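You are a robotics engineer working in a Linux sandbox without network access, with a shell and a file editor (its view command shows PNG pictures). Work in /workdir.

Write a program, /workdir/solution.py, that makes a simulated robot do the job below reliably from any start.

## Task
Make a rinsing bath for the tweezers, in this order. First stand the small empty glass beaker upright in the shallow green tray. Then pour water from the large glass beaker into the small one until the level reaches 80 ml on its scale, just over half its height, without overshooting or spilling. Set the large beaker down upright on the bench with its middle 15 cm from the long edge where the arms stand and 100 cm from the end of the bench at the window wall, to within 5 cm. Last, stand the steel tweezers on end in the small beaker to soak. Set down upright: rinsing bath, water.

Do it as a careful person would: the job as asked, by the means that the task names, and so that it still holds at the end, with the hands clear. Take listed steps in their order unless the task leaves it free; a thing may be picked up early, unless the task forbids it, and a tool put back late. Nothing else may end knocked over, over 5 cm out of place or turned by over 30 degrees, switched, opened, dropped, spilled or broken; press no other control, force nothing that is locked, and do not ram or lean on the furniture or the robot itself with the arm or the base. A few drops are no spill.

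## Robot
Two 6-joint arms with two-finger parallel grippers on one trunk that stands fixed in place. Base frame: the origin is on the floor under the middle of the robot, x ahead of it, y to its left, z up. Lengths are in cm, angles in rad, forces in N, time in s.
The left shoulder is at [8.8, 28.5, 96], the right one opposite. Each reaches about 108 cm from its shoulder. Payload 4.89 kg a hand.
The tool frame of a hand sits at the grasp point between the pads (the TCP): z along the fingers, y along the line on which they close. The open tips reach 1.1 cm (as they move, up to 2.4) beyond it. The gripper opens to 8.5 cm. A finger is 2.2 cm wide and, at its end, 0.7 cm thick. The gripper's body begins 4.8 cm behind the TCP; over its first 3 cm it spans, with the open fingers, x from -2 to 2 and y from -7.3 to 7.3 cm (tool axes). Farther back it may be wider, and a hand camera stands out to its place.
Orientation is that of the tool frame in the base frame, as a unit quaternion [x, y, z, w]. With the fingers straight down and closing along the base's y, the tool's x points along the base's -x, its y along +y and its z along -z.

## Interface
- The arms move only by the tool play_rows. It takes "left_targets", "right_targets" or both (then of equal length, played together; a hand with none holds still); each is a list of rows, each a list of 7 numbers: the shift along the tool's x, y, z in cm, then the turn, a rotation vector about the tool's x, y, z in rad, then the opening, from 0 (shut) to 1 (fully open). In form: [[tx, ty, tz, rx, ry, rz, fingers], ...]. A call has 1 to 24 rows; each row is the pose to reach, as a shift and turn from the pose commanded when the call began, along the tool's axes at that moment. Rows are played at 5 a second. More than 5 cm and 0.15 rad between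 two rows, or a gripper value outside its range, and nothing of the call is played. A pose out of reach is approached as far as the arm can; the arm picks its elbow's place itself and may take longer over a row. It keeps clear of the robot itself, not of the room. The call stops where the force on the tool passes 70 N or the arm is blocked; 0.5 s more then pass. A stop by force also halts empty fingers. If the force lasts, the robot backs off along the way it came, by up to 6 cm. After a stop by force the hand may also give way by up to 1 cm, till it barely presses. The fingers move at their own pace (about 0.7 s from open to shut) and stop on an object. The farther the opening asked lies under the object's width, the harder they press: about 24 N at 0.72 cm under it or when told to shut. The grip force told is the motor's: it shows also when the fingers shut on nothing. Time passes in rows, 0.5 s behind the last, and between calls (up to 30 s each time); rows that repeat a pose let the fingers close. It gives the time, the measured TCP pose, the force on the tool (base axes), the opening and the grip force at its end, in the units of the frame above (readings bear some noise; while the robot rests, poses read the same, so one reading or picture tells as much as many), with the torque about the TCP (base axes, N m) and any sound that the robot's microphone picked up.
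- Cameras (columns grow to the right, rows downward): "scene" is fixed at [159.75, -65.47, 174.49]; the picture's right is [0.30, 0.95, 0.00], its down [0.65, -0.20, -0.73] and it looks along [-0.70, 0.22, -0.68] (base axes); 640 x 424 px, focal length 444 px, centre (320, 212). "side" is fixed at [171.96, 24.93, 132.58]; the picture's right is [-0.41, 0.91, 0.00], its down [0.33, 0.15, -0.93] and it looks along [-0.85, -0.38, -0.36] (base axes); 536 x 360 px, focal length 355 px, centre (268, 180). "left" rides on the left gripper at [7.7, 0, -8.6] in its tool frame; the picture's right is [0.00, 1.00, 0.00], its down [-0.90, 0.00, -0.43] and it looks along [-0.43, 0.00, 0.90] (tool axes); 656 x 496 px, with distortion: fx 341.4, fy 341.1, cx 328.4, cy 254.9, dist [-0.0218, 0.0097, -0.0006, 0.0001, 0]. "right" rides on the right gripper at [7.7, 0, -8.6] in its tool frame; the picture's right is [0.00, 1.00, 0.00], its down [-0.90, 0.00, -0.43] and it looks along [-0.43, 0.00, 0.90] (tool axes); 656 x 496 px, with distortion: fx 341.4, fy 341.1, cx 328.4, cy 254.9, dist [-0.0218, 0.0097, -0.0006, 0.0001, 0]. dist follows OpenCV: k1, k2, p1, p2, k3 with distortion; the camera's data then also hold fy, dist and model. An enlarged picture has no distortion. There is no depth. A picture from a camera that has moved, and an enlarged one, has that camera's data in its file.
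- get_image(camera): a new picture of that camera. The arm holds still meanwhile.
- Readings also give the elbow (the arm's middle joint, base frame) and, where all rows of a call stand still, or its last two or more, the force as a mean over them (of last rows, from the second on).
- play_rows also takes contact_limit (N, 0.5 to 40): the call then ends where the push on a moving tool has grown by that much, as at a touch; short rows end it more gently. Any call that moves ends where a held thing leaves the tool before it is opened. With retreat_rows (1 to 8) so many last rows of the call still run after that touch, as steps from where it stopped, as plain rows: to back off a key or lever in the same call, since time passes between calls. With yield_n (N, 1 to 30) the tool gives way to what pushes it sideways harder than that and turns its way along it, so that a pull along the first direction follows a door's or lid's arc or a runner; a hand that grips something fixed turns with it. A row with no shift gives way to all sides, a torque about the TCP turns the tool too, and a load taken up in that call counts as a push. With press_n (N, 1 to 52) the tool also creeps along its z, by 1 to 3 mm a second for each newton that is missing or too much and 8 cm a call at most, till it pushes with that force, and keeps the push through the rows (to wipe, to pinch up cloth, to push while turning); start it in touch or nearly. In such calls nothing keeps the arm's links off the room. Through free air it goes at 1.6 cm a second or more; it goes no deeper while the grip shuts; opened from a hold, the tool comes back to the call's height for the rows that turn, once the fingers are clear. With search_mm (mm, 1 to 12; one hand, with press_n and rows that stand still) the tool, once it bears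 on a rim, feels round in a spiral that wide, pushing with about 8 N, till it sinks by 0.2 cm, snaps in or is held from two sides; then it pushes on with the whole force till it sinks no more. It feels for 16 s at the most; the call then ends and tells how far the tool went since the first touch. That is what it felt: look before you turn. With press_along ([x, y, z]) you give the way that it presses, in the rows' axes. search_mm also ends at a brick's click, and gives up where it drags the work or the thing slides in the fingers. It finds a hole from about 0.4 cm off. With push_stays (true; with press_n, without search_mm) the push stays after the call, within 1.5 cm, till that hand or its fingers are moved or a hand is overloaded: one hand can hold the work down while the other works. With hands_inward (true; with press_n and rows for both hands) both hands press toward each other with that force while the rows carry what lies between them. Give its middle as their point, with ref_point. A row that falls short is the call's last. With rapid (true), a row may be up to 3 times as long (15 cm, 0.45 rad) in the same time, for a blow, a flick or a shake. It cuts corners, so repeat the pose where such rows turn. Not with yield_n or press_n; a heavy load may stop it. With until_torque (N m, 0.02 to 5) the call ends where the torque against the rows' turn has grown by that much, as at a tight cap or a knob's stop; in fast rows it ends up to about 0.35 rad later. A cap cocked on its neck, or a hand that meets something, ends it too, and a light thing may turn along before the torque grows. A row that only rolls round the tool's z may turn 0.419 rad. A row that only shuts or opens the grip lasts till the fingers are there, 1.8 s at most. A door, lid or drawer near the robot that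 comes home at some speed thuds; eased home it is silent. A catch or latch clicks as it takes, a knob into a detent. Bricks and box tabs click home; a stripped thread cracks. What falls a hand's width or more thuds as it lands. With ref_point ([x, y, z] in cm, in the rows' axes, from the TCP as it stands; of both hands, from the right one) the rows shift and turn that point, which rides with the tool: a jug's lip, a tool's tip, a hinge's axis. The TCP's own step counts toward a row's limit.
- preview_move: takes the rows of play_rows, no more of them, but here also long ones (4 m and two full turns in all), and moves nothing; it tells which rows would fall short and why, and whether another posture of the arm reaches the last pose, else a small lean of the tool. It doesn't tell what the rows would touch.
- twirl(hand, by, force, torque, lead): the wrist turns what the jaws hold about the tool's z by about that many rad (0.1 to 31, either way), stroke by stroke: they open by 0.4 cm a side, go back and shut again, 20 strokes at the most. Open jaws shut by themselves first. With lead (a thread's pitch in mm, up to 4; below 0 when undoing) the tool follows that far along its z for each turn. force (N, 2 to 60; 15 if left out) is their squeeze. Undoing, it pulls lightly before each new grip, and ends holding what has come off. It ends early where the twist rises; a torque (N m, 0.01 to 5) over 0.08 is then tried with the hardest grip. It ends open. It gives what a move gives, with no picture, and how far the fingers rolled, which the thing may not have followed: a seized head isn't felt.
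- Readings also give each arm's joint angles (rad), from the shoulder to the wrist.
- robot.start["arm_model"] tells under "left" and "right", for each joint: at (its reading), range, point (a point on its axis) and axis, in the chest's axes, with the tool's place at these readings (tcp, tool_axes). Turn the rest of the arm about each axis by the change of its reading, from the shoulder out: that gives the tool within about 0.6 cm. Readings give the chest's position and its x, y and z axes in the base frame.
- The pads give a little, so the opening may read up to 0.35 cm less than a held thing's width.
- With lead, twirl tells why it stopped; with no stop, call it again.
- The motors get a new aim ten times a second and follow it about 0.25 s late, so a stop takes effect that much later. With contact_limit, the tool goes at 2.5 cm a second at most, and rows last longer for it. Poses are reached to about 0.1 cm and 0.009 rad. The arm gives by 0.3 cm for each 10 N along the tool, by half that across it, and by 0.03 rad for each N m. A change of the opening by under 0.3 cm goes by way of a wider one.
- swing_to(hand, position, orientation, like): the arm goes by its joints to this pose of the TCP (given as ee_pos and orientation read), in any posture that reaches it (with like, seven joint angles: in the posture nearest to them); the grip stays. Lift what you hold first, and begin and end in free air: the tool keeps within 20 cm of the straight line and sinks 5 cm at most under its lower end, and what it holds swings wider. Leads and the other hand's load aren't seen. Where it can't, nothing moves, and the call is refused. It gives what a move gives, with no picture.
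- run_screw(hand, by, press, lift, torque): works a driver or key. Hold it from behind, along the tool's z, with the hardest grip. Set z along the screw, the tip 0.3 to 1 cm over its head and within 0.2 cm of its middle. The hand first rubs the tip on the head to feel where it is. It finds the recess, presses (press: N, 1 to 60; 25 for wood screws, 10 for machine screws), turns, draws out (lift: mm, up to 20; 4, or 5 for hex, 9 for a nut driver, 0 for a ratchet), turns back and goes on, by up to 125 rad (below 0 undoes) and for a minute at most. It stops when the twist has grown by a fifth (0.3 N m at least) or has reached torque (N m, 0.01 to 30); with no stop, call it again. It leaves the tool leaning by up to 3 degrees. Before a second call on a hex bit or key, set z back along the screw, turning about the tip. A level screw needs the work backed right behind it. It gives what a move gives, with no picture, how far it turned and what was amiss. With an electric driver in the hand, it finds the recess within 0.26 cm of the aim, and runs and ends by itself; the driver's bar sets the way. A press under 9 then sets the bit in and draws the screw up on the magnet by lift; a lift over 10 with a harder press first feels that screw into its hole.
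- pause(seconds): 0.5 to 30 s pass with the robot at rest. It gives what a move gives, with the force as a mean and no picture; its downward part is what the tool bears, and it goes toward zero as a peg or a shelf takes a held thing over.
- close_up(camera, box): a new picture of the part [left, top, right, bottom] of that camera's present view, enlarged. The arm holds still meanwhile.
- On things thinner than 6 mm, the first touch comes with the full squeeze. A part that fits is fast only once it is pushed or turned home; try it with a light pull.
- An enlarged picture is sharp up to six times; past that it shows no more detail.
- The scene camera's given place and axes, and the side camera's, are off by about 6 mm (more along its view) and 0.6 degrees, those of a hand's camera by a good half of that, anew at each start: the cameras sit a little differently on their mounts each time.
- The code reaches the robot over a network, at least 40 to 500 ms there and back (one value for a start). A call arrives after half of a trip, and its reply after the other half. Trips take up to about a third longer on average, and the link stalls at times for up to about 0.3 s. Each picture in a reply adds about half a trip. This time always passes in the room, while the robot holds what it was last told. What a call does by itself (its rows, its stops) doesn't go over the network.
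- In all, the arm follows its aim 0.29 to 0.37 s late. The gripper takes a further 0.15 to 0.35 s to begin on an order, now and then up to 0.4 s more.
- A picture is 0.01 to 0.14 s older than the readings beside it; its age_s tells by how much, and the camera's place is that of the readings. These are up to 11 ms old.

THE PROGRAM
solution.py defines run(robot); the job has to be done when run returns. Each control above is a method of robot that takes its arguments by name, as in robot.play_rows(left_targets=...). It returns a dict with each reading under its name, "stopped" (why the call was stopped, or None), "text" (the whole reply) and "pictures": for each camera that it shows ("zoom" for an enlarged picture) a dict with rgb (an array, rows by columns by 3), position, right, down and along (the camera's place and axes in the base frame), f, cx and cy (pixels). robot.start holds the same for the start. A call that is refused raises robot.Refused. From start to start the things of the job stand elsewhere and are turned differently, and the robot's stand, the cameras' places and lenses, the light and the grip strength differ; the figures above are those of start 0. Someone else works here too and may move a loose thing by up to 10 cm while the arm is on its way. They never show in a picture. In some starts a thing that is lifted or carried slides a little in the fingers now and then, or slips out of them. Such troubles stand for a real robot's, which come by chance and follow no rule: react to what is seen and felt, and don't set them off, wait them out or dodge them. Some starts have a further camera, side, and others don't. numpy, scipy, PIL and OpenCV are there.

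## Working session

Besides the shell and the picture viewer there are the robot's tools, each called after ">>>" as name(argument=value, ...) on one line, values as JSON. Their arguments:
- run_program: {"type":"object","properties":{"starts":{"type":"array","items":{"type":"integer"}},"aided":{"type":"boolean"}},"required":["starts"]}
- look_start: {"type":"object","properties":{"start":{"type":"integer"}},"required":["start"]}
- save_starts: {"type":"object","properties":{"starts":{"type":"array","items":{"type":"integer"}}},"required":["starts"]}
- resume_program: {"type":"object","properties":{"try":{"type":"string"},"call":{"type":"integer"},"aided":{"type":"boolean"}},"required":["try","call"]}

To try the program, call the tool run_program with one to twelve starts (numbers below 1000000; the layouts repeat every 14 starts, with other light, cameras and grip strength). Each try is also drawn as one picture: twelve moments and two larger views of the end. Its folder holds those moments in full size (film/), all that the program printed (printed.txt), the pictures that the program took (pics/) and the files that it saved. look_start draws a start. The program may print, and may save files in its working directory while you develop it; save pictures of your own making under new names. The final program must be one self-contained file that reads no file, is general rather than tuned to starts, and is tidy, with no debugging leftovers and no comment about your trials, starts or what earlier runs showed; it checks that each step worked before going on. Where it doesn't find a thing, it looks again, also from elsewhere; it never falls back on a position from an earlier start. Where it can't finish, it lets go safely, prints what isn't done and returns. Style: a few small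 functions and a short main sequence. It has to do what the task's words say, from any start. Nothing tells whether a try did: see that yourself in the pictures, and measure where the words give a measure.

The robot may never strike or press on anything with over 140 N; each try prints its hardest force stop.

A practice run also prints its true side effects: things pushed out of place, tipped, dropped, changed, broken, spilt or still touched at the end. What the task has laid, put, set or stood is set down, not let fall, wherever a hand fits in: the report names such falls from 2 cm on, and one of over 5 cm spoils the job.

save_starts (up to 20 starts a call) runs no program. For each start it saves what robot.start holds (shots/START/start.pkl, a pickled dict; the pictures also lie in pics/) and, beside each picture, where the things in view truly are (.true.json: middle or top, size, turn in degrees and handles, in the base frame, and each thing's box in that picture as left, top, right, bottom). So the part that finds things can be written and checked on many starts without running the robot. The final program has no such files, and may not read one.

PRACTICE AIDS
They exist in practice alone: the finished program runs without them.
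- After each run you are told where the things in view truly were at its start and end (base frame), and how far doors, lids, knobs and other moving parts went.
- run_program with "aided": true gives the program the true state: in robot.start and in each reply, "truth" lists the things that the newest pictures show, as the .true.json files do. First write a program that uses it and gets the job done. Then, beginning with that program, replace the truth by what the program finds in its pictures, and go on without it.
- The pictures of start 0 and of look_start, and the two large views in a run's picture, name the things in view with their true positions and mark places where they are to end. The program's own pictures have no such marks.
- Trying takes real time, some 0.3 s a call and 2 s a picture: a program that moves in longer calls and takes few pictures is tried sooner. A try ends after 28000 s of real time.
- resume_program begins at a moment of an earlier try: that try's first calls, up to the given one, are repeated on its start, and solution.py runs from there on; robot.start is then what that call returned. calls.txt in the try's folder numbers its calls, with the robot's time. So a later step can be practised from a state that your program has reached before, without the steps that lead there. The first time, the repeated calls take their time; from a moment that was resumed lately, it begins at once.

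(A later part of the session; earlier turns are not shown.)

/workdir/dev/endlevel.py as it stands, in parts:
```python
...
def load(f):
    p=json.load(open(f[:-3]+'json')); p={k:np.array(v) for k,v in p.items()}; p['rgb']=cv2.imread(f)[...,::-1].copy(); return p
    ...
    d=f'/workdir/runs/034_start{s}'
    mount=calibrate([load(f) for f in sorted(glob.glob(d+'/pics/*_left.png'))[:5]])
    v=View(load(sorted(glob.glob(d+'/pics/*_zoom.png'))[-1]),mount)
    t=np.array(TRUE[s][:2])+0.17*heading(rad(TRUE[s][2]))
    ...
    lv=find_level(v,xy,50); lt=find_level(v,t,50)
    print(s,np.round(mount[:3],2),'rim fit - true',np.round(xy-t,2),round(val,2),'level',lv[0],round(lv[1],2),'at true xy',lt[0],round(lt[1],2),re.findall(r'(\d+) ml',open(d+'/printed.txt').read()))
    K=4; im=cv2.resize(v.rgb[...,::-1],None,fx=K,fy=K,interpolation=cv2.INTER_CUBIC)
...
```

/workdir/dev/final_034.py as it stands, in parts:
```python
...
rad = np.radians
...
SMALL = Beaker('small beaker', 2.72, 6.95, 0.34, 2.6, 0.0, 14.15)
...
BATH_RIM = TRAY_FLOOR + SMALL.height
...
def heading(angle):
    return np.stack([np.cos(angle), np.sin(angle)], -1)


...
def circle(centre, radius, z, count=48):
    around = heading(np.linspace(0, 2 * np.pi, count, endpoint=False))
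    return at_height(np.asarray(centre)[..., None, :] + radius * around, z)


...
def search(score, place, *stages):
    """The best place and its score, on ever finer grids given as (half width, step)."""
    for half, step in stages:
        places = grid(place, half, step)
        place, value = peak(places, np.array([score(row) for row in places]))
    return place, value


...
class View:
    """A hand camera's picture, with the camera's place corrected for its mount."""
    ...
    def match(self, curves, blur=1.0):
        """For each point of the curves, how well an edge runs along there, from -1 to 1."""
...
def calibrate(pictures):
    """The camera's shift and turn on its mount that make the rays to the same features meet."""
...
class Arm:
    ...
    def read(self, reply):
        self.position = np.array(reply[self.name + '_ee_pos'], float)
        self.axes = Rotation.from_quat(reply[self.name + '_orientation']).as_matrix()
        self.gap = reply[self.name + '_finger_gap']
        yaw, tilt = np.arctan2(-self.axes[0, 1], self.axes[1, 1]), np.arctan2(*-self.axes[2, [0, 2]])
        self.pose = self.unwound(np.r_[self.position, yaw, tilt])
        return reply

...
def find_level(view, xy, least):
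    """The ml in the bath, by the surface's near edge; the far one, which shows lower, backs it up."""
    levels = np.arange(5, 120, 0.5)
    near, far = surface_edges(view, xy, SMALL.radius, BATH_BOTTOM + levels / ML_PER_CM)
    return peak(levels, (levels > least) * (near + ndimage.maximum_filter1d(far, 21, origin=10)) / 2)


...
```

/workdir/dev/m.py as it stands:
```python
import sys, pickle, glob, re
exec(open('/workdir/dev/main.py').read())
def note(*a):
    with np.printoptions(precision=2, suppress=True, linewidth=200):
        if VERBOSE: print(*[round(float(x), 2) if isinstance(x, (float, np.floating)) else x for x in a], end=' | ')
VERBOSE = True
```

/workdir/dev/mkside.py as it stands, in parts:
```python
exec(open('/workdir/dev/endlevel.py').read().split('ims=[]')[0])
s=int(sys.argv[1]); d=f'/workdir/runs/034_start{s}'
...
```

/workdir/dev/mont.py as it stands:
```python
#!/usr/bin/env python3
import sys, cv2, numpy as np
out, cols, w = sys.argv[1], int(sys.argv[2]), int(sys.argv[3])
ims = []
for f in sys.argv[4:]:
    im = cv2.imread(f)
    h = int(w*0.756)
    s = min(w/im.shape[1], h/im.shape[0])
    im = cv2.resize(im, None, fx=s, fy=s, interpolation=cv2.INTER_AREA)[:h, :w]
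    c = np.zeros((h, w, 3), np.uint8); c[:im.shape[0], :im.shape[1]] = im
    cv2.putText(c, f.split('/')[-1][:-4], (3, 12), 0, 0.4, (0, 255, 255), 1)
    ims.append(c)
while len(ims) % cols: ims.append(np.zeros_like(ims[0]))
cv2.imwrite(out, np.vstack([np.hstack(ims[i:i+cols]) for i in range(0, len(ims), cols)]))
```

View /workdir/v/a.png

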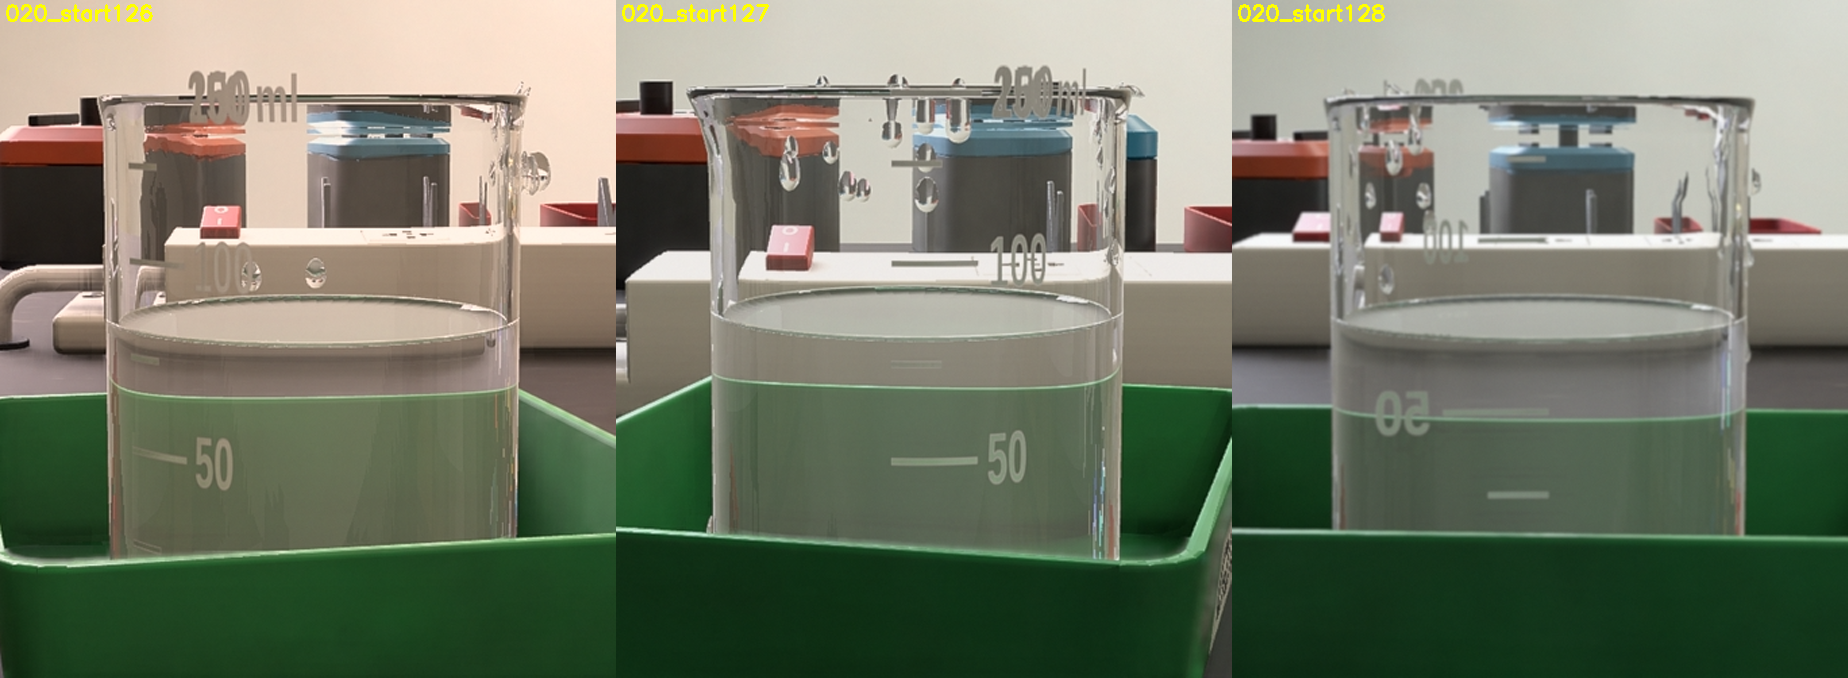

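```bash
cd /workdir; sed -n 160,178p runs/034_start160/calls.txt; grep -h " pinch " runs/03[02]*/debug.txt | awk '{print $4}' | sort -n | uniq -c | tr '\n' ';'; echo; grep -h " touch " runs/032*/debug.txt | awk '{print $4}' | tr '\n' ' '
```

```text
160 216.3 s preview_move
161 218.8 s play_rows
162 218.9 s close_up
163 225.0 s play_rows
164 225.1 s close_up
165 227.9 s play_rows
166 231.0 s play_rows
167 232.7 s play_rows
168 234.4 s play_rows
169 234.5 s preview_move
170 236.2 s play_rows
171 236.3 s preview_move
172 239.4 s play_rows
173 241.9 s play_rows
174 243.8 s play_rows
175 243.9 s preview_move
176 243.9 s preview_move
177 244.1 s preview_move
178 244.2 s preview_move
      3 0.34;      5 0.35;      5 0.36;      5 0.37;      2 0.38;      1 0.39;      1 0.75;      1 0.78;      5 0.79;      8 0.8;      7 0.81;      1 0.82;      3 0.83;
-0.19 -0.2 -0.17 -0.19 -0.18 -0.18 -0.18 -0.18 -0.2 -0.19 -0.2 -0.19 -0.18 
```

```bash
cd /workdir; cat > solution.py <<'E'
def run(robot):
    s=robot.start
    print({k:s[k] for k in s if k.startswith('right')}, s.get('stopped')); print(s['text'][:600])
    robot.close_up(camera='right',box=[200,130,456,430])
    r=robot.pause(seconds=1.0); print(r['right_finger_gap'],r['right_grasp_force'],r['right_wrist_force'])
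    robot.get_image(camera='right')
E
```

```text
(no output)
```

>>> resume_program(try="034_start160", call=168)

```text
start 160: the program ran to its end; ended at 236 s after 3 calls; force stops 0; side effects: none; picture: runs/036_start160/film.png
truly, at the start (base frame, cm): small rinsing beaker middle [35.8, 21.2, 78.5], turned -97.0 degrees; good cell tray top [37.7, -14.5, 75.2], turned 18.0 degrees; water beaker middle [46.1, 13.2, 79.7], turned 90.0 degrees; bench back strip top [46.0, -65.0, 75.0], turned 90.0 degrees; steel tweezers middle [38.3, -51.9, 75.4], turned 29.0 degrees; iron plug middle [75.5, -29.5, 79.6], turned 90.0 degrees; blue sponge bowl middle [60.2, 27.0, 78.4], turned 90.0 degrees; aluminium heat sink middle [64.5, -44.5, 76.4], turned 102.0 degrees; sponge middle [47.0, 32.0, 76.6]; mint pen cup middle [64.5, -55.5, 79.6], turned 90.0 degrees; sliding cell contact middle [71.2, 15.3, 78.5], slid to 0.0 (shut 0.0, open 1.5); good cell tray middle [37.7, -14.5, 76.3], turned 18.0 degrees; power strip switch middle [75.5, -10.0, 78.5], turned to 12.0 degrees (shut -12.0, open 12.0); lithium cell middle [73.0, 23.2, 76.3], turned -180.0 degrees; tweezers leg middle [39.6, -51.8, 75.4], turned to -0.0 degrees (shut 0.0, open 5.0); lithium cell middle [73.0, 25.8, 76.3], turned -180.0 degrees
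truly, at the end (base frame, cm): small rinsing beaker middle [37.6, -14.4, 78.9], turned -97.0 degrees; good cell tray top [37.7, -14.5, 75.2], turned 18.0 degrees; water beaker middle [47.8, -30.1, 79.7], turned -108.0 degrees; bench back strip top [46.0, -65.0, 75.0], turned 90.0 degrees; steel tweezers middle [40.3, -45.3, 75.4], turned 26.0 degrees; tweezers leg middle [41.6, -45.2, 75.4], turned to -0.0 degrees (shut 0.0, open 5.0); mint pen cup middle [64.5, -55.5, 79.6], turned 90.0 degrees; aluminium heat sink middle [64.5, -44.5, 76.4], turned 102.0 degrees; glue gun middle [70.8, -71.6, 76.3], turned 82.0 degrees; glue gun trigger middle [70.6, -71.2, 76.3], turned to -0.0 degrees (shut 0.0, open 20.0); bench rag middle [45.6, 51.3, 75.3], its own corners [[52.6, 43.8, 75.3], [52.9, 57.8, 75.3], [39.1, 58.6, 75.5], [38.7, 44.6, 75.3]], 100% lying open; good cell tray middle [37.7, -14.5, 76.3], turned 18.0 degrees; sponge middle [47.0, 32.0, 76.6]; blue sponge bowl middle [60.2, 27.0, 78.4], turned 90.0 degrees; brown scrap bowl middle [79.0, -41.5, 76.4], turned 90.0 degrees; iron plug middle [75.5, -29.5, 79.6], turned 90.0 degrees
truly, parts that move: sliding cell contact slides from 0 (shut) to 15 (open) mm: 0 at the start, 0 to 0 on the way, 0 at the end; power strip switch turns from -12 (shut) to 12 (open) degrees: 12 at the start, 12 to 12 on the way, 12 at the end; tweezers leg turns from 0 (shut) to 5 (open) degrees: -0 at the start, -0 to -0 on the way, -0 at the end; glue gun trigger turns from 0 (shut) to 20 (open) degrees: -0 at the start, -0 to -0 on the way, -0 at the end; load test key slides from 0 (shut) to 3 (open) mm: -0 at the start, -0 to -0 on the way, -0 at the end
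{'right_ee_pos': [41.8, -50.37, 77.76], 'right_orientation': [-0.236, 0.937, -0.066, -0.249], 'right_wrist_force': [-0.5, -0.8, 0.1], 'right_wrist_torque': [-0.01, 0.01, -0.02], 'right_finger_gap': 0.01, 'right_grasp_force': 30.4, 'right_joint angles': [-0.347, 0.356, 0.0, 2.243, 2.239, 1.955, -0.771], 'right_elbow': [20.35, -46.48, 135.67], "right joints allow a turn about the tool's z of": [3.84, -2.269]} None
time: 234.4
left_ee_pos: [52.16, 45.06, 110.08]
left_orientation: [-0.001, 1.0, -0.001, -0.001]
left_wrist_force: [0.1, 0.3, -0.1]
left_wrist_torque: [-0.01, -0.02, 0.0]
left_finger_gap: 8.48
left_grasp_force: 0.0
left_joint angles: [-0.36, -0.11, 0.0, 1.782, 1.67, 1.569, -0.358]
left_elbow: [1.99, 39.58, 138.05]
right_ee_pos: [41.8, -50.37, 77.76]
right_orientation: [-0.236, 0.937, -0.066, -0.249]
right_wrist_force: [-0.5, -0.8, 0.1]
right_wrist_torque: [-0.01, 0.01, -0.02]
right_finger_gap: 0.01
right_grasp_force: 30.4
right_joint angles: [-0.347, 0.356, 0.0, 2.243, 2.239, 1.955, -0.771]
rig
0.01 30.0 [0.0, -0.9, -0.3]
```

```bash
cd /workdir; cp dev/final_034.py solution.py; ls runs/036_start160/pics | grep png; python3 dev/mont.py v/a.png 2 640 $(ls runs/036_start160/pics/*.png | tail -2)
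```

```text
198_zoom.png
200_right.png
```

View /workdir/v/a.png

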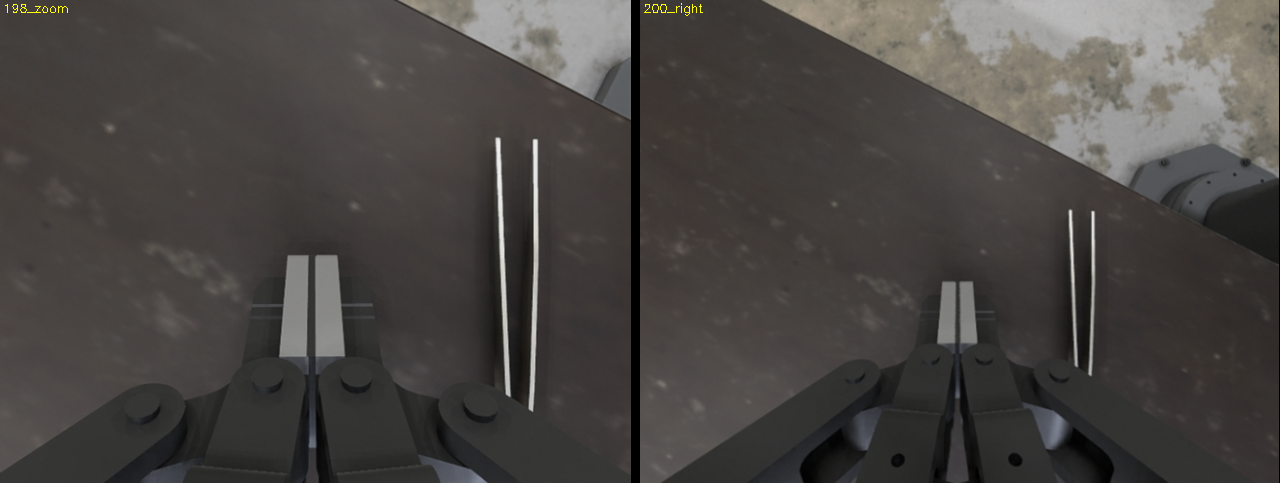

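```bash
cd /workdir; cmp solution.py dev/final_034.py && echo "final in place"
```

```text
final in place
```

>>> run_program(starts=[164,165,166,167,168,169,170,171,172,173], aided=false)

```text
start 164: the program ran to its end; ended at 321 s after 190 calls; force stops 0; side effects: none; picture: runs/037_start164/film.png
truly, at the start (base frame, cm): small rinsing beaker middle [43.1, 23.5, 78.5], turned 45.0 degrees; good cell tray top [43.8, -4.7, 75.2], turned 34.0 degrees; water beaker middle [46.8, 10.8, 79.7], turned -148.0 degrees; bench back strip top [51.0, -60.0, 75.0], turned 90.0 degrees; steel tweezers middle [61.9, -35.2, 75.4], turned 101.0 degrees; sponge middle [52.0, 37.0, 76.6]; blue sponge bowl middle [65.2, 32.0, 78.4], turned 90.0 degrees; tweezers leg middle [62.2, -33.9, 75.4], turned to -0.0 degrees (shut 0.0, open 5.0); aluminium heat sink middle [69.5, -39.5, 76.4], turned 102.0 degrees; iron plug middle [80.5, -24.5, 79.6], turned 90.0 degrees; sliding cell contact middle [76.2, 20.3, 78.5], slid to 0.0 (shut 0.0, open 1.5); mint pen cup middle [69.5, -50.5, 79.6], turned 90.0 degrees; lithium cell middle [78.0, 28.2, 76.3], turned -180.0 degrees; load test key middle [80.2, 19.0, 77.8], slid to -0.0 (shut 0.0, open 0.3); lithium cell middle [78.0, 30.8, 76.3], turned -180.0 degrees; cell tester middle [78.2, 15.8, 77.1], turned 90.0 degrees
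truly, at the end (base frame, cm): small rinsing beaker middle [43.7, -4.9, 78.9], turned 45.0 degrees; good cell tray top [43.8, -4.7, 75.2], turned 34.0 degrees; water beaker middle [53.1, -24.8, 79.7], turned -92.0 degrees; bench back strip top [51.0, -60.0, 75.0], turned 90.0 degrees; steel tweezers middle [44.3, -3.9, 80.8], turned 38.0 degrees; sponge middle [52.0, 37.0, 76.6]; bench rag middle [50.6, 56.3, 75.3], its own corners [[57.6, 48.8, 75.3], [57.9, 62.8, 75.3], [44.1, 63.6, 75.5], [43.7, 49.6, 75.3]], 100% lying open; blue sponge bowl middle [65.2, 32.0, 78.4], turned 90.0 degrees; mint pen cup middle [69.5, -50.5, 79.6], turned 90.0 degrees; glue gun middle [75.8, -66.6, 76.3], turned 82.0 degrees; glue gun trigger middle [75.6, -66.2, 76.3], turned to -0.0 degrees (shut 0.0, open 20.0); lithium cell middle [78.0, 36.0, 76.3], turned -180.0 degrees; aluminium heat sink middle [69.5, -39.5, 76.4], turned 102.0 degrees; untested cell tray middle [78.0, 36.0, 76.1], turned 90.0 degrees; lithium cell middle [78.0, 33.4, 76.3], turned -180.0 degrees; lithium cell middle [78.0, 30.8, 76.3], turned -180.0 degrees
truly, parts that move: tweezers leg turns from 0 (shut) to 5 (open) degrees: -0 at the start, -0 to 4.8 on the way, -0 at the end; sliding cell contact slides from 0 (shut) to 15 (open) mm: 0 at the start, 0 to 0 on the way, 0 at the end; load test key slides from 0 (shut) to 3 (open) mm: -0 at the start, -0 to -0 on the way, -0 at the end; power strip switch turns from -12 (shut) to 12 (open) degrees: 12 at the start, 12 to 12 on the way, 12 at the end; glue gun trigger turns from 0 (shut) to 20 (open) degrees: -0 at the start, -0 to -0 on the way, -0 at the end
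The level stands at 78 ml.
The rinsing bath is made.

start 165: the program ran to its end; ended at 319 s after 192 calls; force stops 0; side effects: none; picture: runs/037_start165/film.png
truly, at the start (base frame, cm): small rinsing beaker middle [32.1, 19.6, 78.5], turned 0.0 degrees; good cell tray top [41.2, -6.5, 75.2], turned 54.0 degrees; water beaker middle [36.0, 10.3, 79.7], turned 131.0 degrees; bench back strip top [41.0, -60.0, 75.0], turned 90.0 degrees; steel tweezers middle [41.3, -54.9, 75.4], turned -72.0 degrees; sliding cell contact middle [66.2, 20.3, 78.5], slid to 0.0 (shut 0.0, open 1.5); load test key middle [70.2, 19.0, 77.8], slid to -0.0 (shut 0.0, open 0.3); cell tester middle [68.2, 15.8, 77.1], turned 90.0 degrees; blue sponge bowl middle [55.2, 32.0, 78.4], turned 90.0 degrees; iron plug middle [70.5, -24.5, 79.6], turned 90.0 degrees; lithium cell middle [68.0, 28.2, 76.3], turned -180.0 degrees; power strip switch middle [70.5, -5.0, 78.5], turned to 12.0 degrees (shut -12.0, open 12.0); lithium cell middle [68.0, 30.8, 76.3], turned -180.0 degrees; aluminium heat sink middle [59.5, -39.5, 76.4], turned 102.0 degrees; lithium cell middle [68.0, 33.4, 76.3], turned -180.0 degrees; good cell tray middle [41.2, -6.5, 76.3], turned 54.0 degrees
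truly, at the end (base frame, cm): small rinsing beaker middle [41.1, -6.5, 78.9], turned -31.0 degrees; good cell tray top [41.2, -6.5, 75.2], turned 54.0 degrees; water beaker middle [43.1, -25.1, 79.7], turned -92.0 degrees; bench back strip top [41.0, -60.0, 75.0], turned 90.0 degrees; steel tweezers middle [41.7, -5.7, 80.8], turned 42.0 degrees; mint pen cup middle [59.5, -50.5, 79.6], turned 90.0 degrees; blue sponge bowl middle [55.2, 32.0, 78.4], turned 90.0 degrees; sponge middle [42.0, 37.0, 76.6]; glue gun middle [65.8, -66.6, 76.3], turned 82.0 degrees; glue gun trigger middle [65.6, -66.2, 76.3], turned to -0.0 degrees (shut 0.0, open 20.0); lithium cell middle [68.0, 43.8, 76.3], turned -180.0 degrees; lithium cell middle [68.0, 41.2, 76.3], turned -180.0 degrees; lithium cell middle [68.0, 38.6, 76.3], turned -180.0 degrees; bench rag middle [40.6, 56.3, 75.3], its own corners [[47.6, 48.8, 75.3], [47.9, 62.8, 75.3], [34.1, 63.6, 75.5], [33.7, 49.6, 75.3]], 100% lying open; lithium cell middle [68.0, 36.0, 76.3], turned -180.0 degrees; untested cell tray middle [68.0, 36.0, 76.1], turned 90.0 degrees
truly, parts that move: sliding cell contact slides from 0 (shut) to 15 (open) mm: 0 at the start, 0 to 0 on the way, 0 at the end; load test key slides from 0 (shut) to 3 (open) mm: -0 at the start, -0 to -0 on the way, -0 at the end; power strip switch turns from -12 (shut) to 12 (open) degrees: 12 at the start, 12 to 12 on the way, 12 at the end; tweezers leg turns from 0 (shut) to 5 (open) degrees: -0 at the start, -0 to 4.8 on the way, -0 at the end; glue gun trigger turns from 0 (shut) to 20 (open) degrees: -0 at the start, -0 to -0 on the way, -0 at the end
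The level stands at 78 ml.
The rinsing bath is made.

start 166: the program ran to its end; ended at 402 s after 230 calls; force stops 0; side effects: none; picture: runs/037_start166/film.png
truly, at the start (base frame, cm): small rinsing beaker middle [53.1, 23.6, 78.5], turned 5.0 degrees; good cell tray top [48.5, -4.3, 75.2], turned 43.0 degrees; water beaker middle [62.5, 13.5, 79.7], turned -51.0 degrees; bench back strip top [51.0, -60.0, 75.0], turned 90.0 degrees; steel tweezers middle [49.4, -41.6, 75.4], turned 27.0 degrees; blue sponge bowl middle [65.2, 32.0, 78.4], turned 90.0 degrees; iron plug middle [80.5, -24.5, 79.6], turned 90.0 degrees; aluminium heat sink middle [69.5, -39.5, 76.4], turned 102.0 degrees; lithium cell middle [78.0, 36.0, 76.3], turned -180.0 degrees; lithium cell middle [78.0, 33.4, 76.3], turned -180.0 degrees; lithium cell middle [78.0, 38.6, 76.3], turned -180.0 degrees; lithium cell middle [78.0, 30.8, 76.3], turned -180.0 degrees; sponge middle [52.0, 37.0, 76.6]; lithium cell middle [78.0, 41.2, 76.3], turned -180.0 degrees; sliding cell contact middle [76.2, 20.3, 78.5], slid to 0.0 (shut 0.0, open 1.5); lithium cell middle [78.0, 28.2, 76.3], turned -180.0 degrees
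truly, at the end (base frame, cm): small rinsing beaker middle [48.5, -4.0, 78.9], turned 5.0 degrees; good cell tray top [48.5, -4.3, 75.2], turned 43.0 degrees; water beaker middle [53.1, -24.7, 79.7], turned -91.0 degrees; bench back strip top [51.0, -60.0, 75.0], turned 90.0 degrees; steel tweezers middle [49.3, -3.2, 80.8], turned 26.0 degrees; sponge middle [52.0, 37.0, 76.6]; bench rag middle [50.6, 56.3, 75.3], its own corners [[57.6, 48.8, 75.3], [57.9, 62.8, 75.3], [44.1, 63.6, 75.5], [43.7, 49.6, 75.3]], 100% lying open; blue sponge bowl middle [65.2, 32.0, 78.4], turned 90.0 degrees; mint pen cup middle [69.5, -50.5, 79.6], turned 90.0 degrees; glue gun middle [75.8, -66.6, 76.3], turned 82.0 degrees; glue gun trigger middle [75.6, -66.2, 76.3], turned to -0.0 degrees (shut 0.0, open 20.0); lithium cell middle [78.0, 43.8, 76.3], turned -180.0 degrees; lithium cell middle [78.0, 41.2, 76.3], turned -180.0 degrees; lithium cell middle [78.0, 38.6, 76.3], turned -180.0 degrees; lithium cell middle [78.0, 36.0, 76.3], turned -180.0 degrees; untested cell tray middle [78.0, 36.0, 76.1], turned 90.0 degrees
truly, parts that move: sliding cell contact slides from 0 (shut) to 15 (open) mm: 0 at the start, 0 to 0 on the way, 0 at the end; tweezers leg turns from 0 (shut) to 5 (open) degrees: -0 at the start, -0 to 4.8 on the way, -0 at the end; power strip switch turns from -12 (shut) to 12 (open) degrees: 12 at the start, 12 to 12 on the way, 12 at the end; glue gun trigger turns from 0 (shut) to 20 (open) degrees: -0 at the start, -0 to -0 on the way, -0 at the end; load test key slides from 0 (shut) to 3 (open) mm: -0 at the start, -0 to -0 on the way, -0 at the end
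The level stands at 82 ml.
Trying to stand the tweezers in the bath: the tweezers are not in sight.
The rinsing bath is made.

start 167: the program ran to its end; ended at 331 s after 219 calls; force stops 0; side effects: none; picture: runs/037_start167/film.png
truly, at the start (base frame, cm): small rinsing beaker middle [43.1, 19.9, 78.5], turned -11.0 degrees; good cell tray top [42.7, -12.7, 75.2], turned -73.0 degrees; water beaker middle [43.0, 8.9, 79.7], turned 82.0 degrees; bench back strip top [46.0, -65.0, 75.0], turned 90.0 degrees; steel tweezers middle [43.8, -38.7, 75.4], turned 162.0 degrees; blue sponge bowl middle [60.2, 27.0, 78.4], turned 90.0 degrees; good cell tray middle [42.7, -12.7, 76.3], turned -73.0 degrees; sponge middle [47.0, 32.0, 76.6]; sliding cell contact middle [71.2, 15.3, 78.5], slid to 0.0 (shut 0.0, open 1.5); tweezers leg middle [42.8, -37.8, 75.4], turned to -0.0 degrees (shut 0.0, open 5.0); iron plug middle [75.5, -29.5, 79.6], turned 90.0 degrees; load test key middle [75.2, 14.0, 77.8], slid to -0.0 (shut 0.0, open 0.3); lithium cell middle [73.0, 23.2, 76.3], turned 180.0 degrees; lithium cell middle [73.0, 25.8, 76.3], turned 180.0 degrees
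truly, at the end (base frame, cm): small rinsing beaker middle [42.6, -12.7, 78.9], turned -44.0 degrees; good cell tray top [42.7, -12.7, 75.2], turned -73.0 degrees; water beaker middle [48.3, -30.0, 79.7], turned -112.0 degrees; bench back strip top [46.0, -65.0, 75.0], turned 90.0 degrees; steel tweezers middle [43.2, -12.0, 80.8], turned 39.0 degrees; mint pen cup middle [64.5, -55.5, 79.6], turned 90.0 degrees; bench rag middle [45.7, 51.3, 75.3], its own corners [[52.6, 43.8, 75.3], [53.0, 57.8, 75.3], [39.1, 58.5, 75.5], [38.7, 44.6, 75.3]], 100% lying open; sponge middle [47.0, 32.0, 76.6]; blue sponge bowl middle [60.2, 27.0, 78.4], turned 90.0 degrees; glue gun middle [70.7, -71.7, 76.3], turned 82.0 degrees; glue gun trigger middle [70.6, -71.2, 76.3], turned to -0.0 degrees (shut 0.0, open 20.0); lithium cell middle [73.0, 38.8, 76.3], turned -180.0 degrees; aluminium heat sink middle [64.5, -44.5, 76.4], turned 102.0 degrees; lithium cell middle [73.0, 36.2, 76.3], turned 180.0 degrees; lithium cell middle [73.0, 33.6, 76.3], turned -180.0 degrees; lithium cell middle [73.0, 31.0, 76.3], turned -180.0 degrees
truly, parts that move: sliding cell contact slides from 0 (shut) to 15 (open) mm: 0 at the start, 0 to 0 on the way, 0 at the end; tweezers leg turns from 0 (shut) to 5 (open) degrees: -0 at the start, -0 to 4.8 on the way, -0 at the end; load test key slides from 0 (shut) to 3 (open) mm: -0 at the start, -0 to -0 on the way, -0 at the end; glue gun trigger turns from 0 (shut) to 20 (open) degrees: -0 at the start, -0 to -0 on the way, -0 at the end; power strip switch turns from -12 (shut) to 12 (open) degrees: 12 at the start, 12 to 12 on the way, 12 at the end
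The level stands at 78 ml.
The rinsing bath is made.

start 168: the program ran to its end; ended at 444 s after 282 calls; force stops 0; side effects: none; picture: runs/037_start168/film.png
truly, at the start (base frame, cm): small rinsing beaker middle [72.1, 36.2, 78.5], turned -121.0 degrees; good cell tray top [75.4, 1.9, 75.2], turned -168.0 degrees; water beaker middle [87.8, 20.9, 79.7], turned -86.0 degrees; bench back strip top [76.0, -50.0, 75.0], turned 90.0 degrees; steel tweezers middle [65.0, -39.6, 75.4], turned 77.0 degrees
truly, at the end (base frame, cm): small rinsing beaker middle [75.1, 1.8, 78.9], turned -120.0 degrees; good cell tray top [75.4, 1.9, 75.2], turned -168.0 degrees; water beaker middle [78.1, -14.9, 79.7], turned -154.0 degrees; bench back strip top [76.0, -50.0, 75.0], turned 90.0 degrees; steel tweezers middle [75.4, 2.7, 80.7], turned 41.0 degrees; sponge middle [77.0, 47.0, 76.6]
truly, parts that move: tweezers leg turns from 0 (shut) to 5 (open) degrees: -0 at the start, -0 to 4.8 on the way, -0 at the end; glue gun trigger turns from 0 (shut) to 20 (open) degrees: -0 at the start, -0 to -0 on the way, -0 at the end; sliding cell contact slides from 0 (shut) to 15 (open) mm: 0 at the start, 0 to 0 on the way, 0 at the end; power strip switch turns from -12 (shut) to 12 (open) degrees: 12 at the start, 12 to 12 on the way, 12 at the end; load test key slides from 0 (shut) to 3 (open) mm: -0 at the start, -0 to -0 on the way, -0 at the end
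Trying to pour water up to 80 ml: the large beaker's spout is not clear to see.
Trying to pour water up to 80 ml: the large beaker's spout is not clear to see.
The level stands at 80 ml.
The rinsing bath is made.

start 169: the program ran to its end; ended at 298 s after 185 calls; force stops 0; side effects: none; picture: runs/037_start169/film.png
truly, at the start (base frame, cm): small rinsing beaker middle [54.3, 14.3, 78.5], turned -70.0 degrees; good cell tray top [53.1, -8.6, 75.2], turned -14.0 degrees; water beaker middle [39.0, 6.0, 79.7], turned 114.0 degrees; bench back strip top [41.0, -60.0, 75.0], turned 90.0 degrees; steel tweezers middle [52.1, -43.4, 75.4], turned 96.0 degrees; sliding cell contact middle [66.2, 20.3, 78.5], slid to 0.0 (shut 0.0, open 1.5); iron plug middle [70.5, -24.5, 79.6], turned 90.0 degrees; blue sponge bowl middle [55.2, 32.0, 78.4], turned 90.0 degrees; good cell tray middle [53.1, -8.6, 76.3], turned -14.0 degrees; load test key middle [70.2, 19.0, 77.8], slid to -0.0 (shut 0.0, open 0.3); cell tester middle [68.2, 15.7, 77.1], turned 90.0 degrees; aluminium heat sink middle [59.5, -39.5, 76.4], turned 102.0 degrees; lithium cell middle [68.0, 28.2, 76.3], turned 180.0 degrees; power strip switch middle [70.5, -5.0, 78.5], turned to 12.0 degrees (shut -12.0, open 12.0); lithium cell middle [68.0, 30.8, 76.3], turned 180.0 degrees; tweezers leg middle [52.4, -42.1, 75.4], turned to -0.0 degrees (shut 0.0, open 5.0)
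truly, at the end (base frame, cm): small rinsing beaker middle [53.0, -8.7, 78.9], turned -70.0 degrees; good cell tray top [53.1, -8.6, 75.2], turned -14.0 degrees; water beaker middle [42.9, -24.5, 79.7], turned -75.0 degrees; bench back strip top [41.0, -60.0, 75.0], turned 90.0 degrees; steel tweezers middle [53.5, -7.9, 80.8], turned 44.0 degrees; mint pen cup middle [59.5, -50.5, 79.6], turned 90.0 degrees; blue sponge bowl middle [55.2, 32.0, 78.4], turned 90.0 degrees; sponge middle [42.0, 37.0, 76.6]; glue gun middle [65.7, -66.7, 76.3], turned 82.0 degrees; glue gun trigger middle [65.6, -66.2, 76.3], turned to -0.0 degrees (shut 0.0, open 20.0); lithium cell middle [68.0, 38.6, 76.3], turned -180.0 degrees; bench rag middle [40.7, 56.3, 75.3], its own corners [[47.6, 48.8, 75.3], [48.0, 62.8, 75.3], [34.1, 63.5, 75.5], [33.7, 49.6, 75.3]], 100% lying open; lithium cell middle [68.0, 36.0, 76.3], turned -180.0 degrees; untested cell tray middle [68.0, 36.0, 76.1], turned 90.0 degrees; lithium cell middle [68.0, 33.4, 76.3], turned 180.0 degrees; lithium cell middle [68.0, 30.8, 76.3], turned 180.0 degrees
truly, parts that move: sliding cell contact slides from 0 (shut) to 15 (open) mm: 0 at the start, 0 to 0 on the way, 0 at the end; load test key slides from 0 (shut) to 3 (open) mm: -0 at the start, -0 to -0 on the way, -0 at the end; power strip switch turns from -12 (shut) to 12 (open) degrees: 12 at the start, 12 to 12 on the way, 12 at the end; tweezers leg turns from 0 (shut) to 5 (open) degrees: -0 at the start, -0 to 4.8 on the way, -0 at the end; glue gun trigger turns from 0 (shut) to 20 (open) degrees: -0 at the start, -0 to -0 on the way, -0 at the end
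The level stands at 79 ml.
The rinsing bath is made.

start 170: the program ran to its end; ended at 290 s after 190 calls; force stops 0; side effects: none; picture: runs/037_start170/film.png
truly, at the start (base frame, cm): small rinsing beaker middle [37.8, 19.7, 78.5], turned 115.0 degrees; good cell tray top [40.9, -12.2, 75.2], turned 87.0 degrees; water beaker middle [47.2, 7.6, 79.7], turned 166.0 degrees; bench back strip top [46.0, -60.0, 75.0], turned 90.0 degrees; blue sponge bowl middle [60.2, 32.0, 78.4], turned 90.0 degrees; sliding cell contact middle [71.2, 20.3, 78.5], slid to 0.0 (shut 0.0, open 1.5); load test key middle [75.2, 19.0, 77.8], slid to -0.0 (shut 0.0, open 0.3); lithium cell middle [73.0, 28.2, 76.3], turned 180.0 degrees; lithium cell middle [73.0, 30.8, 76.3], turned 180.0 degrees; sponge middle [47.0, 37.0, 76.6]; cell tester middle [73.2, 15.7, 77.1], turned 90.0 degrees; lithium cell middle [73.0, 33.4, 76.3], turned 180.0 degrees; good cell tray middle [40.9, -12.2, 76.3], turned 87.0 degrees; lithium cell middle [73.0, 36.0, 76.3], turned -180.0 degrees; iron plug middle [75.5, -24.5, 79.6], turned 90.0 degrees; untested cell tray middle [73.0, 36.0, 76.1], turned 90.0 degrees
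truly, at the end (base frame, cm): small rinsing beaker middle [40.9, -12.3, 78.9], turned 115.0 degrees; good cell tray top [40.9, -12.2, 75.2], turned 87.0 degrees; water beaker middle [48.0, -24.8, 79.7], turned -105.0 degrees; bench back strip top [46.0, -60.0, 75.0], turned 90.0 degrees; steel tweezers middle [41.3, -11.4, 80.8], turned 39.0 degrees; sponge middle [47.0, 37.0, 76.6]; mint pen cup middle [64.5, -50.5, 79.6], turned 90.0 degrees; blue sponge bowl middle [60.2, 32.0, 78.4], turned 90.0 degrees; bench rag middle [45.7, 56.3, 75.3], its own corners [[52.6, 48.8, 75.3], [53.0, 62.8, 75.3], [39.1, 63.5, 75.5], [38.7, 49.6, 75.3]], 100% lying open; glue gun middle [70.7, -66.7, 76.3], turned 82.0 degrees; glue gun trigger middle [70.6, -66.2, 76.3], turned to -0.0 degrees (shut 0.0, open 20.0); lithium cell middle [73.0, 43.8, 76.3], turned -180.0 degrees; lithium cell middle [73.0, 41.2, 76.3], turned 180.0 degrees; lithium cell middle [73.0, 38.6, 76.3], turned -180.0 degrees; lithium cell middle [73.0, 36.0, 76.3], turned -180.0 degrees; untested cell tray middle [73.0, 36.0, 76.1], turned 90.0 degrees
truly, parts that move: sliding cell contact slides from 0 (shut) to 15 (open) mm: 0 at the start, 0 to 0 on the way, 0 at the end; load test key slides from 0 (shut) to 3 (open) mm: -0 at the start, -0 to -0 on the way, -0 at the end; power strip switch turns from -12 (shut) to 12 (open) degrees: 12 at the start, 12 to 12 on the way, 12 at the end; tweezers leg turns from 0 (shut) to 5 (open) degrees: -0 at the start, -0 to 4.8 on the way, -0 at the end; glue gun trigger turns from 0 (shut) to 20 (open) degrees: -0 at the start, -0 to -0 on the way, -0 at the end
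The level stands at 79 ml.
The rinsing bath is made.

start 171: the program ran to its end; ended at 267 s after 189 calls; force stops 0; side effects: none; picture: runs/037_start171/film.png
truly, at the start (base frame, cm): small rinsing beaker middle [47.4, 20.8, 78.5], turned -84.0 degrees; good cell tray top [59.0, -10.9, 75.2], turned -27.0 degrees; water beaker middle [58.4, 16.9, 79.7], turned -162.0 degrees; bench back strip top [51.0, -60.0, 75.0], turned 90.0 degrees; steel tweezers middle [46.2, -53.4, 75.4], turned 25.0 degrees; blue sponge bowl middle [65.2, 32.0, 78.4], turned 90.0 degrees; sponge middle [52.0, 37.0, 76.6]; iron plug middle [80.5, -24.5, 79.6], turned 90.0 degrees; good cell tray middle [59.0, -10.9, 76.3], turned -27.0 degrees; aluminium heat sink middle [69.5, -39.5, 76.4], turned 102.0 degrees; sliding cell contact middle [76.2, 20.3, 78.5], slid to 0.0 (shut 0.0, open 1.5); mint pen cup middle [69.5, -50.5, 79.6], turned 90.0 degrees; power strip switch middle [80.5, -5.0, 78.5], turned to 12.0 degrees (shut -12.0, open 12.0); brown scrap bowl middle [84.0, -36.5, 76.4], turned 90.0 degrees; lithium cell middle [78.0, 28.2, 76.3], turned 180.0 degrees; load test key middle [80.2, 19.0, 77.8], slid to -0.0 (shut 0.0, open 0.3)
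truly, at the end (base frame, cm): small rinsing beaker middle [59.1, -10.8, 78.9], turned -84.0 degrees; good cell tray top [59.0, -10.9, 75.2], turned -27.0 degrees; water beaker middle [53.0, -25.1, 79.7], turned -92.0 degrees; bench back strip top [51.0, -60.0, 75.0], turned 90.0 degrees; steel tweezers middle [59.7, -10.2, 80.8], turned 34.0 degrees; sponge middle [52.0, 37.0, 76.6]; bench rag middle [50.7, 56.3, 75.3], its own corners [[57.6, 48.8, 75.3], [58.0, 62.8, 75.3], [44.1, 63.5, 75.5], [43.7, 49.6, 75.3]], 100% lying open; blue sponge bowl middle [65.2, 32.0, 78.4], turned 90.0 degrees; mint pen cup middle [69.5, -50.5, 79.6], turned 90.0 degrees; glue gun middle [75.7, -66.7, 76.3], turned 82.0 degrees; glue gun trigger middle [75.6, -66.2, 76.3], turned to -0.0 degrees (shut 0.0, open 20.0); lithium cell middle [78.0, 43.8, 76.3], turned -180.0 degrees; lithium cell middle [78.0, 41.2, 76.3], turned 180.0 degrees; lithium cell middle [78.0, 38.6, 76.3], turned -180.0 degrees; lithium cell middle [78.0, 36.0, 76.3], turned -180.0 degrees; untested cell tray middle [78.0, 36.0, 76.1], turned 90.0 degrees
truly, parts that move: sliding cell contact slides from 0 (shut) to 15 (open) mm: 0 at the start, 0 to 0 on the way, 0 at the end; power strip switch turns from -12 (shut) to 12 (open) degrees: 12 at the start, 12 to 12 on the way, 12 at the end; load test key slides from 0 (shut) to 3 (open) mm: -0 at the start, -0 to -0 on the way, -0 at the end; tweezers leg turns from 0 (shut) to 5 (open) degrees: -0 at the start, -0 to 4.8 on the way, -0 at the end; glue gun trigger turns from 0 (shut) to 20 (open) degrees: -0 at the start, -0 to -0 on the way, -0 at the end
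The level stands at 82 ml.
The rinsing bath is made.

start 172: the program ran to its end; ended at 274 s after 186 calls; force stops 0; side effects: none; picture: runs/037_start172/film.png
truly, at the start (base frame, cm): small rinsing beaker middle [50.0, 15.2, 78.5], turned 177.0 degrees; good cell tray top [40.8, -6.1, 75.2], turned 108.0 degrees; water beaker middle [42.1, 6.1, 79.7], turned 7.0 degrees; bench back strip top [46.0, -60.0, 75.0], turned 90.0 degrees; steel tweezers middle [46.6, -51.6, 75.4], turned 27.0 degrees; iron plug middle [75.5, -24.5, 79.6], turned 90.0 degrees; aluminium heat sink middle [64.5, -39.5, 76.4], turned 102.0 degrees; mint pen cup middle [64.5, -50.5, 79.6], turned 90.0 degrees; blue sponge bowl middle [60.2, 32.0, 78.4], turned 90.0 degrees; sliding cell contact middle [71.2, 20.3, 78.5], slid to 0.0 (shut 0.0, open 1.5); brown scrap bowl middle [79.0, -36.5, 76.4], turned 90.0 degrees; load test key middle [75.2, 19.0, 77.8], slid to -0.0 (shut 0.0, open 0.3); sponge middle [47.0, 37.0, 76.6]; cell tester middle [73.2, 15.8, 77.1], turned 90.0 degrees
truly, at the end (base frame, cm): small rinsing beaker middle [40.7, -6.2, 78.9], turned 147.0 degrees; good cell tray top [40.8, -6.1, 75.2], turned 108.0 degrees; water beaker middle [48.0, -24.9, 79.7], turned -85.0 degrees; bench back strip top [46.0, -60.0, 75.0], turned 90.0 degrees; steel tweezers middle [41.0, -5.2, 80.8], turned 45.0 degrees; sponge middle [47.0, 37.0, 76.6]; mint pen cup middle [64.5, -50.5, 79.6], turned 90.0 degrees; blue sponge bowl middle [60.2, 32.0, 78.4], turned 90.0 degrees; bench rag middle [45.6, 56.3, 75.3], its own corners [[52.6, 48.8, 75.3], [52.9, 62.8, 75.3], [39.1, 63.6, 75.5], [38.7, 49.6, 75.3]], 100% lying open; glue gun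 middle [70.8, -66.6, 76.3], turned 82.0 degrees; glue gun trigger middle [70.6, -66.2, 76.3], turned to -0.0 degrees (shut 0.0, open 20.0); lithium cell middle [73.0, 41.2, 76.3], turned -180.0 degrees; lithium cell middle [73.0, 38.6, 76.3], turned -180.0 degrees; lithium cell middle [73.0, 36.0, 76.3], turned -180.0 degrees; untested cell tray middle [73.0, 36.0, 76.1], turned 90.0 degrees; lithium cell middle [73.0, 33.4, 76.3], turned -180.0 degrees
truly, parts that move: sliding cell contact slides from 0 (shut) to 15 (open) mm: 0 at the start, 0 to 0 on the way, 0 at the end; load test key slides from 0 (shut) to 3 (open) mm: -0 at the start, -0 to -0 on the way, -0 at the end; tweezers leg turns from 0 (shut) to 5 (open) degrees: -0 at the start, -0 to 4.8 on the way, -0 at the end; glue gun trigger turns from 0 (shut) to 20 (open) degrees: -0 at the start, -0 to -0 on the way, -0 at the end; power strip switch turns from -12 (shut) to 12 (open) degrees: 12 at the start, 12 to 12 on the way, 12 at the end
The level stands at 79 ml.
The rinsing bath is made.

start 173: the program ran to its end; ended at 334 s after 206 calls; force stops 0; side effects: none; picture: runs/037_start173/film.png
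truly, at the start (base frame, cm): small rinsing beaker middle [42.1, 18.3, 78.5], turned -105.0 degrees; good cell tray top [50.4, -7.5, 75.2], turned -62.0 degrees; water beaker middle [52.7, 12.1, 79.7], turned 2.0 degrees; bench back strip top [51.0, -65.0, 75.0], turned 90.0 degrees; steel tweezers middle [45.4, -61.4, 75.4], turned -77.0 degrees; blue sponge bowl middle [65.2, 27.0, 78.4], turned 90.0 degrees; sponge middle [52.0, 32.0, 76.6]; iron plug middle [80.5, -29.5, 79.6], turned 90.0 degrees; sliding cell contact middle [76.2, 15.3, 78.5], slid to 0.0 (shut 0.0, open 1.5); aluminium heat sink middle [69.5, -44.5, 76.4], turned 102.0 degrees; good cell tray middle [50.4, -7.5, 76.3], turned -62.0 degrees; lithium cell middle [78.0, 23.2, 76.3], turned 180.0 degrees; power strip switch middle [80.5, -10.0, 78.5], turned to 12.0 degrees (shut -12.0, open 12.0); lithium cell middle [78.0, 25.8, 76.3], turned 180.0 degrees; load test key middle [80.2, 14.0, 77.8], slid to -0.0 (shut 0.0, open 0.3); lithium cell middle [78.0, 28.4, 76.3], turned 180.0 degrees
truly, at the end (base frame, cm): small rinsing beaker middle [50.2, -7.4, 78.9], turned -105.0 degrees; good cell tray top [50.4, -7.5, 75.2], turned -62.0 degrees; water beaker middle [53.1, -29.9, 79.7], turned -150.0 degrees; bench back strip top [51.0, -65.0, 75.0], turned 90.0 degrees; steel tweezers middle [50.6, -6.5, 80.8], turned 35.0 degrees; bench rag middle [50.7, 51.3, 75.3], its own corners [[57.6, 43.8, 75.3], [58.0, 57.8, 75.3], [44.1, 58.5, 75.5], [43.7, 44.6, 75.3]], 100% lying open; sponge middle [52.0, 32.0, 76.6]; mint pen cup middle [69.5, -55.5, 79.6], turned 90.0 degrees; blue sponge bowl middle [65.2, 27.0, 78.4], turned 90.0 degrees; glue gun middle [75.7, -71.7, 76.3], turned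 82.0 degrees; aluminium heat sink middle [69.5, -44.5, 76.4], turned 102.0 degrees; glue gun trigger middle [75.6, -71.2, 76.3], turned to -0.0 degrees (shut 0.0, open 20.0); lithium cell middle [78.0, 38.8, 76.3], turned -180.0 degrees; lithium cell middle [78.0, 36.2, 76.3], turned 180.0 degrees; lithium cell middle [78.0, 33.6, 76.3], turned -180.0 degrees; lithium cell middle [78.0, 31.0, 76.3], turned -180.0 degrees
truly, parts that move: sliding cell contact slides from 0 (shut) to 15 (open) mm: 0 at the start, 0 to 0 on the way, 0 at the end; power strip switch turns from -12 (shut) to 12 (open) degrees: 12 at the start, 12 to 12 on the way, 12 at the end; load test key slides from 0 (shut) to 3 (open) mm: -0 at the start, -0 to -0 on the way, -0 at the end; tweezers leg turns from 0 (shut) to 5 (open) degrees: -0 at the start, -0 to 4.8 on the way, -0 at the end; glue gun trigger turns from 0 (shut) to 20 (open) degrees: -0 at the start, -0 to -0 on the way, -0 at the end
The level stands at 78 ml.
The rinsing bath is made.
```

```bash
cd /workdir
cat > dev/check37.py <<'E'
exec(open('/workdir/dev/endlevel.py').read().split('ims=[]')[0])
TRUE={164:(43.7,-4.9,45),165:(41.1,-6.5,-31),166:(48.5,-4.0,5),167:(42.6,-12.7,-44),168:(75.1,1.8,-120),169:(53.0,-8.7,-70),170:(40.9,-12.3,115),171:(59.1,-10.8,-84),172:(40.7,-6.2,147),173:(50.2,-7.4,-105)}
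ims=[]
for s in TRUE:
    d=f'/workdir/runs/037_start{s}'
    mount=calibrate([load(f) for f in sorted(glob.glob(d+'/pics/*_left.png'))[:5]])
    t=np.array(TRUE[s][:2])+0.17*heading(rad(TRUE[s][2]))
    fs=sorted(glob.glob(d+'/pics/*_zoom.png'))
    v=View(load(fs[-3]),mount)
    xy,val=search(lambda q: v.match(circle(q,SMALL.radius,BATH_RIM,60),3.0).mean(-1),t,(0.9,0.05))
    print(s,find_level(v,xy,50)[0],round(val,2),re.findall(r'(\d+) ml\.',open(d+'/printed.txt').read()))
    im=cv2.imread(fs[-1]); h,w=im.shape[:2]
    im=cv2.resize(im[:h*2//3, w//2-h*3//10: w//2+h*3//10][::-1,::-1],(300,333),interpolation=cv2.INTER_CUBIC)
    cv2.putText(im,str(s),(4,18),0,0.6,(0,255,255),2); ims.append(im)
cv2.imwrite('/workdir/v/a.png',np.vstack([np.hstack(ims[:5]),np.hstack(ims[5:])]))
E
python3 dev/check37.py; ls runs/037_start168/pics | grep png | tr '\n' ' '; echo; ls runs/037_start166/pics | grep png | tail -18 | tr '\n' ' '
```

```text
164 76.5 0.66 ['78']
165 79.5 0.72 ['78']
166 82.5 0.67 ['82']
167 79.0 0.76 ['78']
168 79.5 0.64 ['80']
169 79.0 0.75 ['79']
170 80.5 0.79 ['79']
171 85.0 0.69 ['82']
172 81.0 0.78 ['79']
173 81.0 0.66 ['78']
000_left.png 000_right.png 000_scene.png 000_side.png 004_left.png 009_right.png 013_left.png 018_right.png 023_right.png 031_left.png 036_left.png 041_left.png 046_left.png 051_zoom.png 057_zoom.png 062_left.png 066_left.png 071_left.png 072_left.png 078_left.png 086_left.png 097_zoom.png 101_left.png 106_left.png 117_zoom.png 128_left.png 139_zoom.png 144_left.png 148_left.png 159_zoom.png 169_left.png 180_zoom.png 184_left.png 189_left.png 199_zoom.png 205_zoom.png 208_left.png 212_left.png 224_zoom.png 225_left.png 228_left.png 229_zoom.png 234_zoom.png 236_zoom.png 237_left.png 238_zoom.png 242_zoom.png 244_zoom.png 266_left.png 271_left.png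 274_zoom.png 281_right.png 285_right.png 289_zoom.png 292_zoom.png 305_zoom.png 307_zoom.png 314_zoom.png 
156_zoom.png 158_zoom.png 172_left.png 179_left.png 182_zoom.png 191_right.png 195_right.png 200_zoom.png 202_zoom.png 215_left.png 219_zoom.png 226_right.png 230_right.png 234_zoom.png 237_zoom.png 250_zoom.png 252_zoom.png 259_zoom.png 
```

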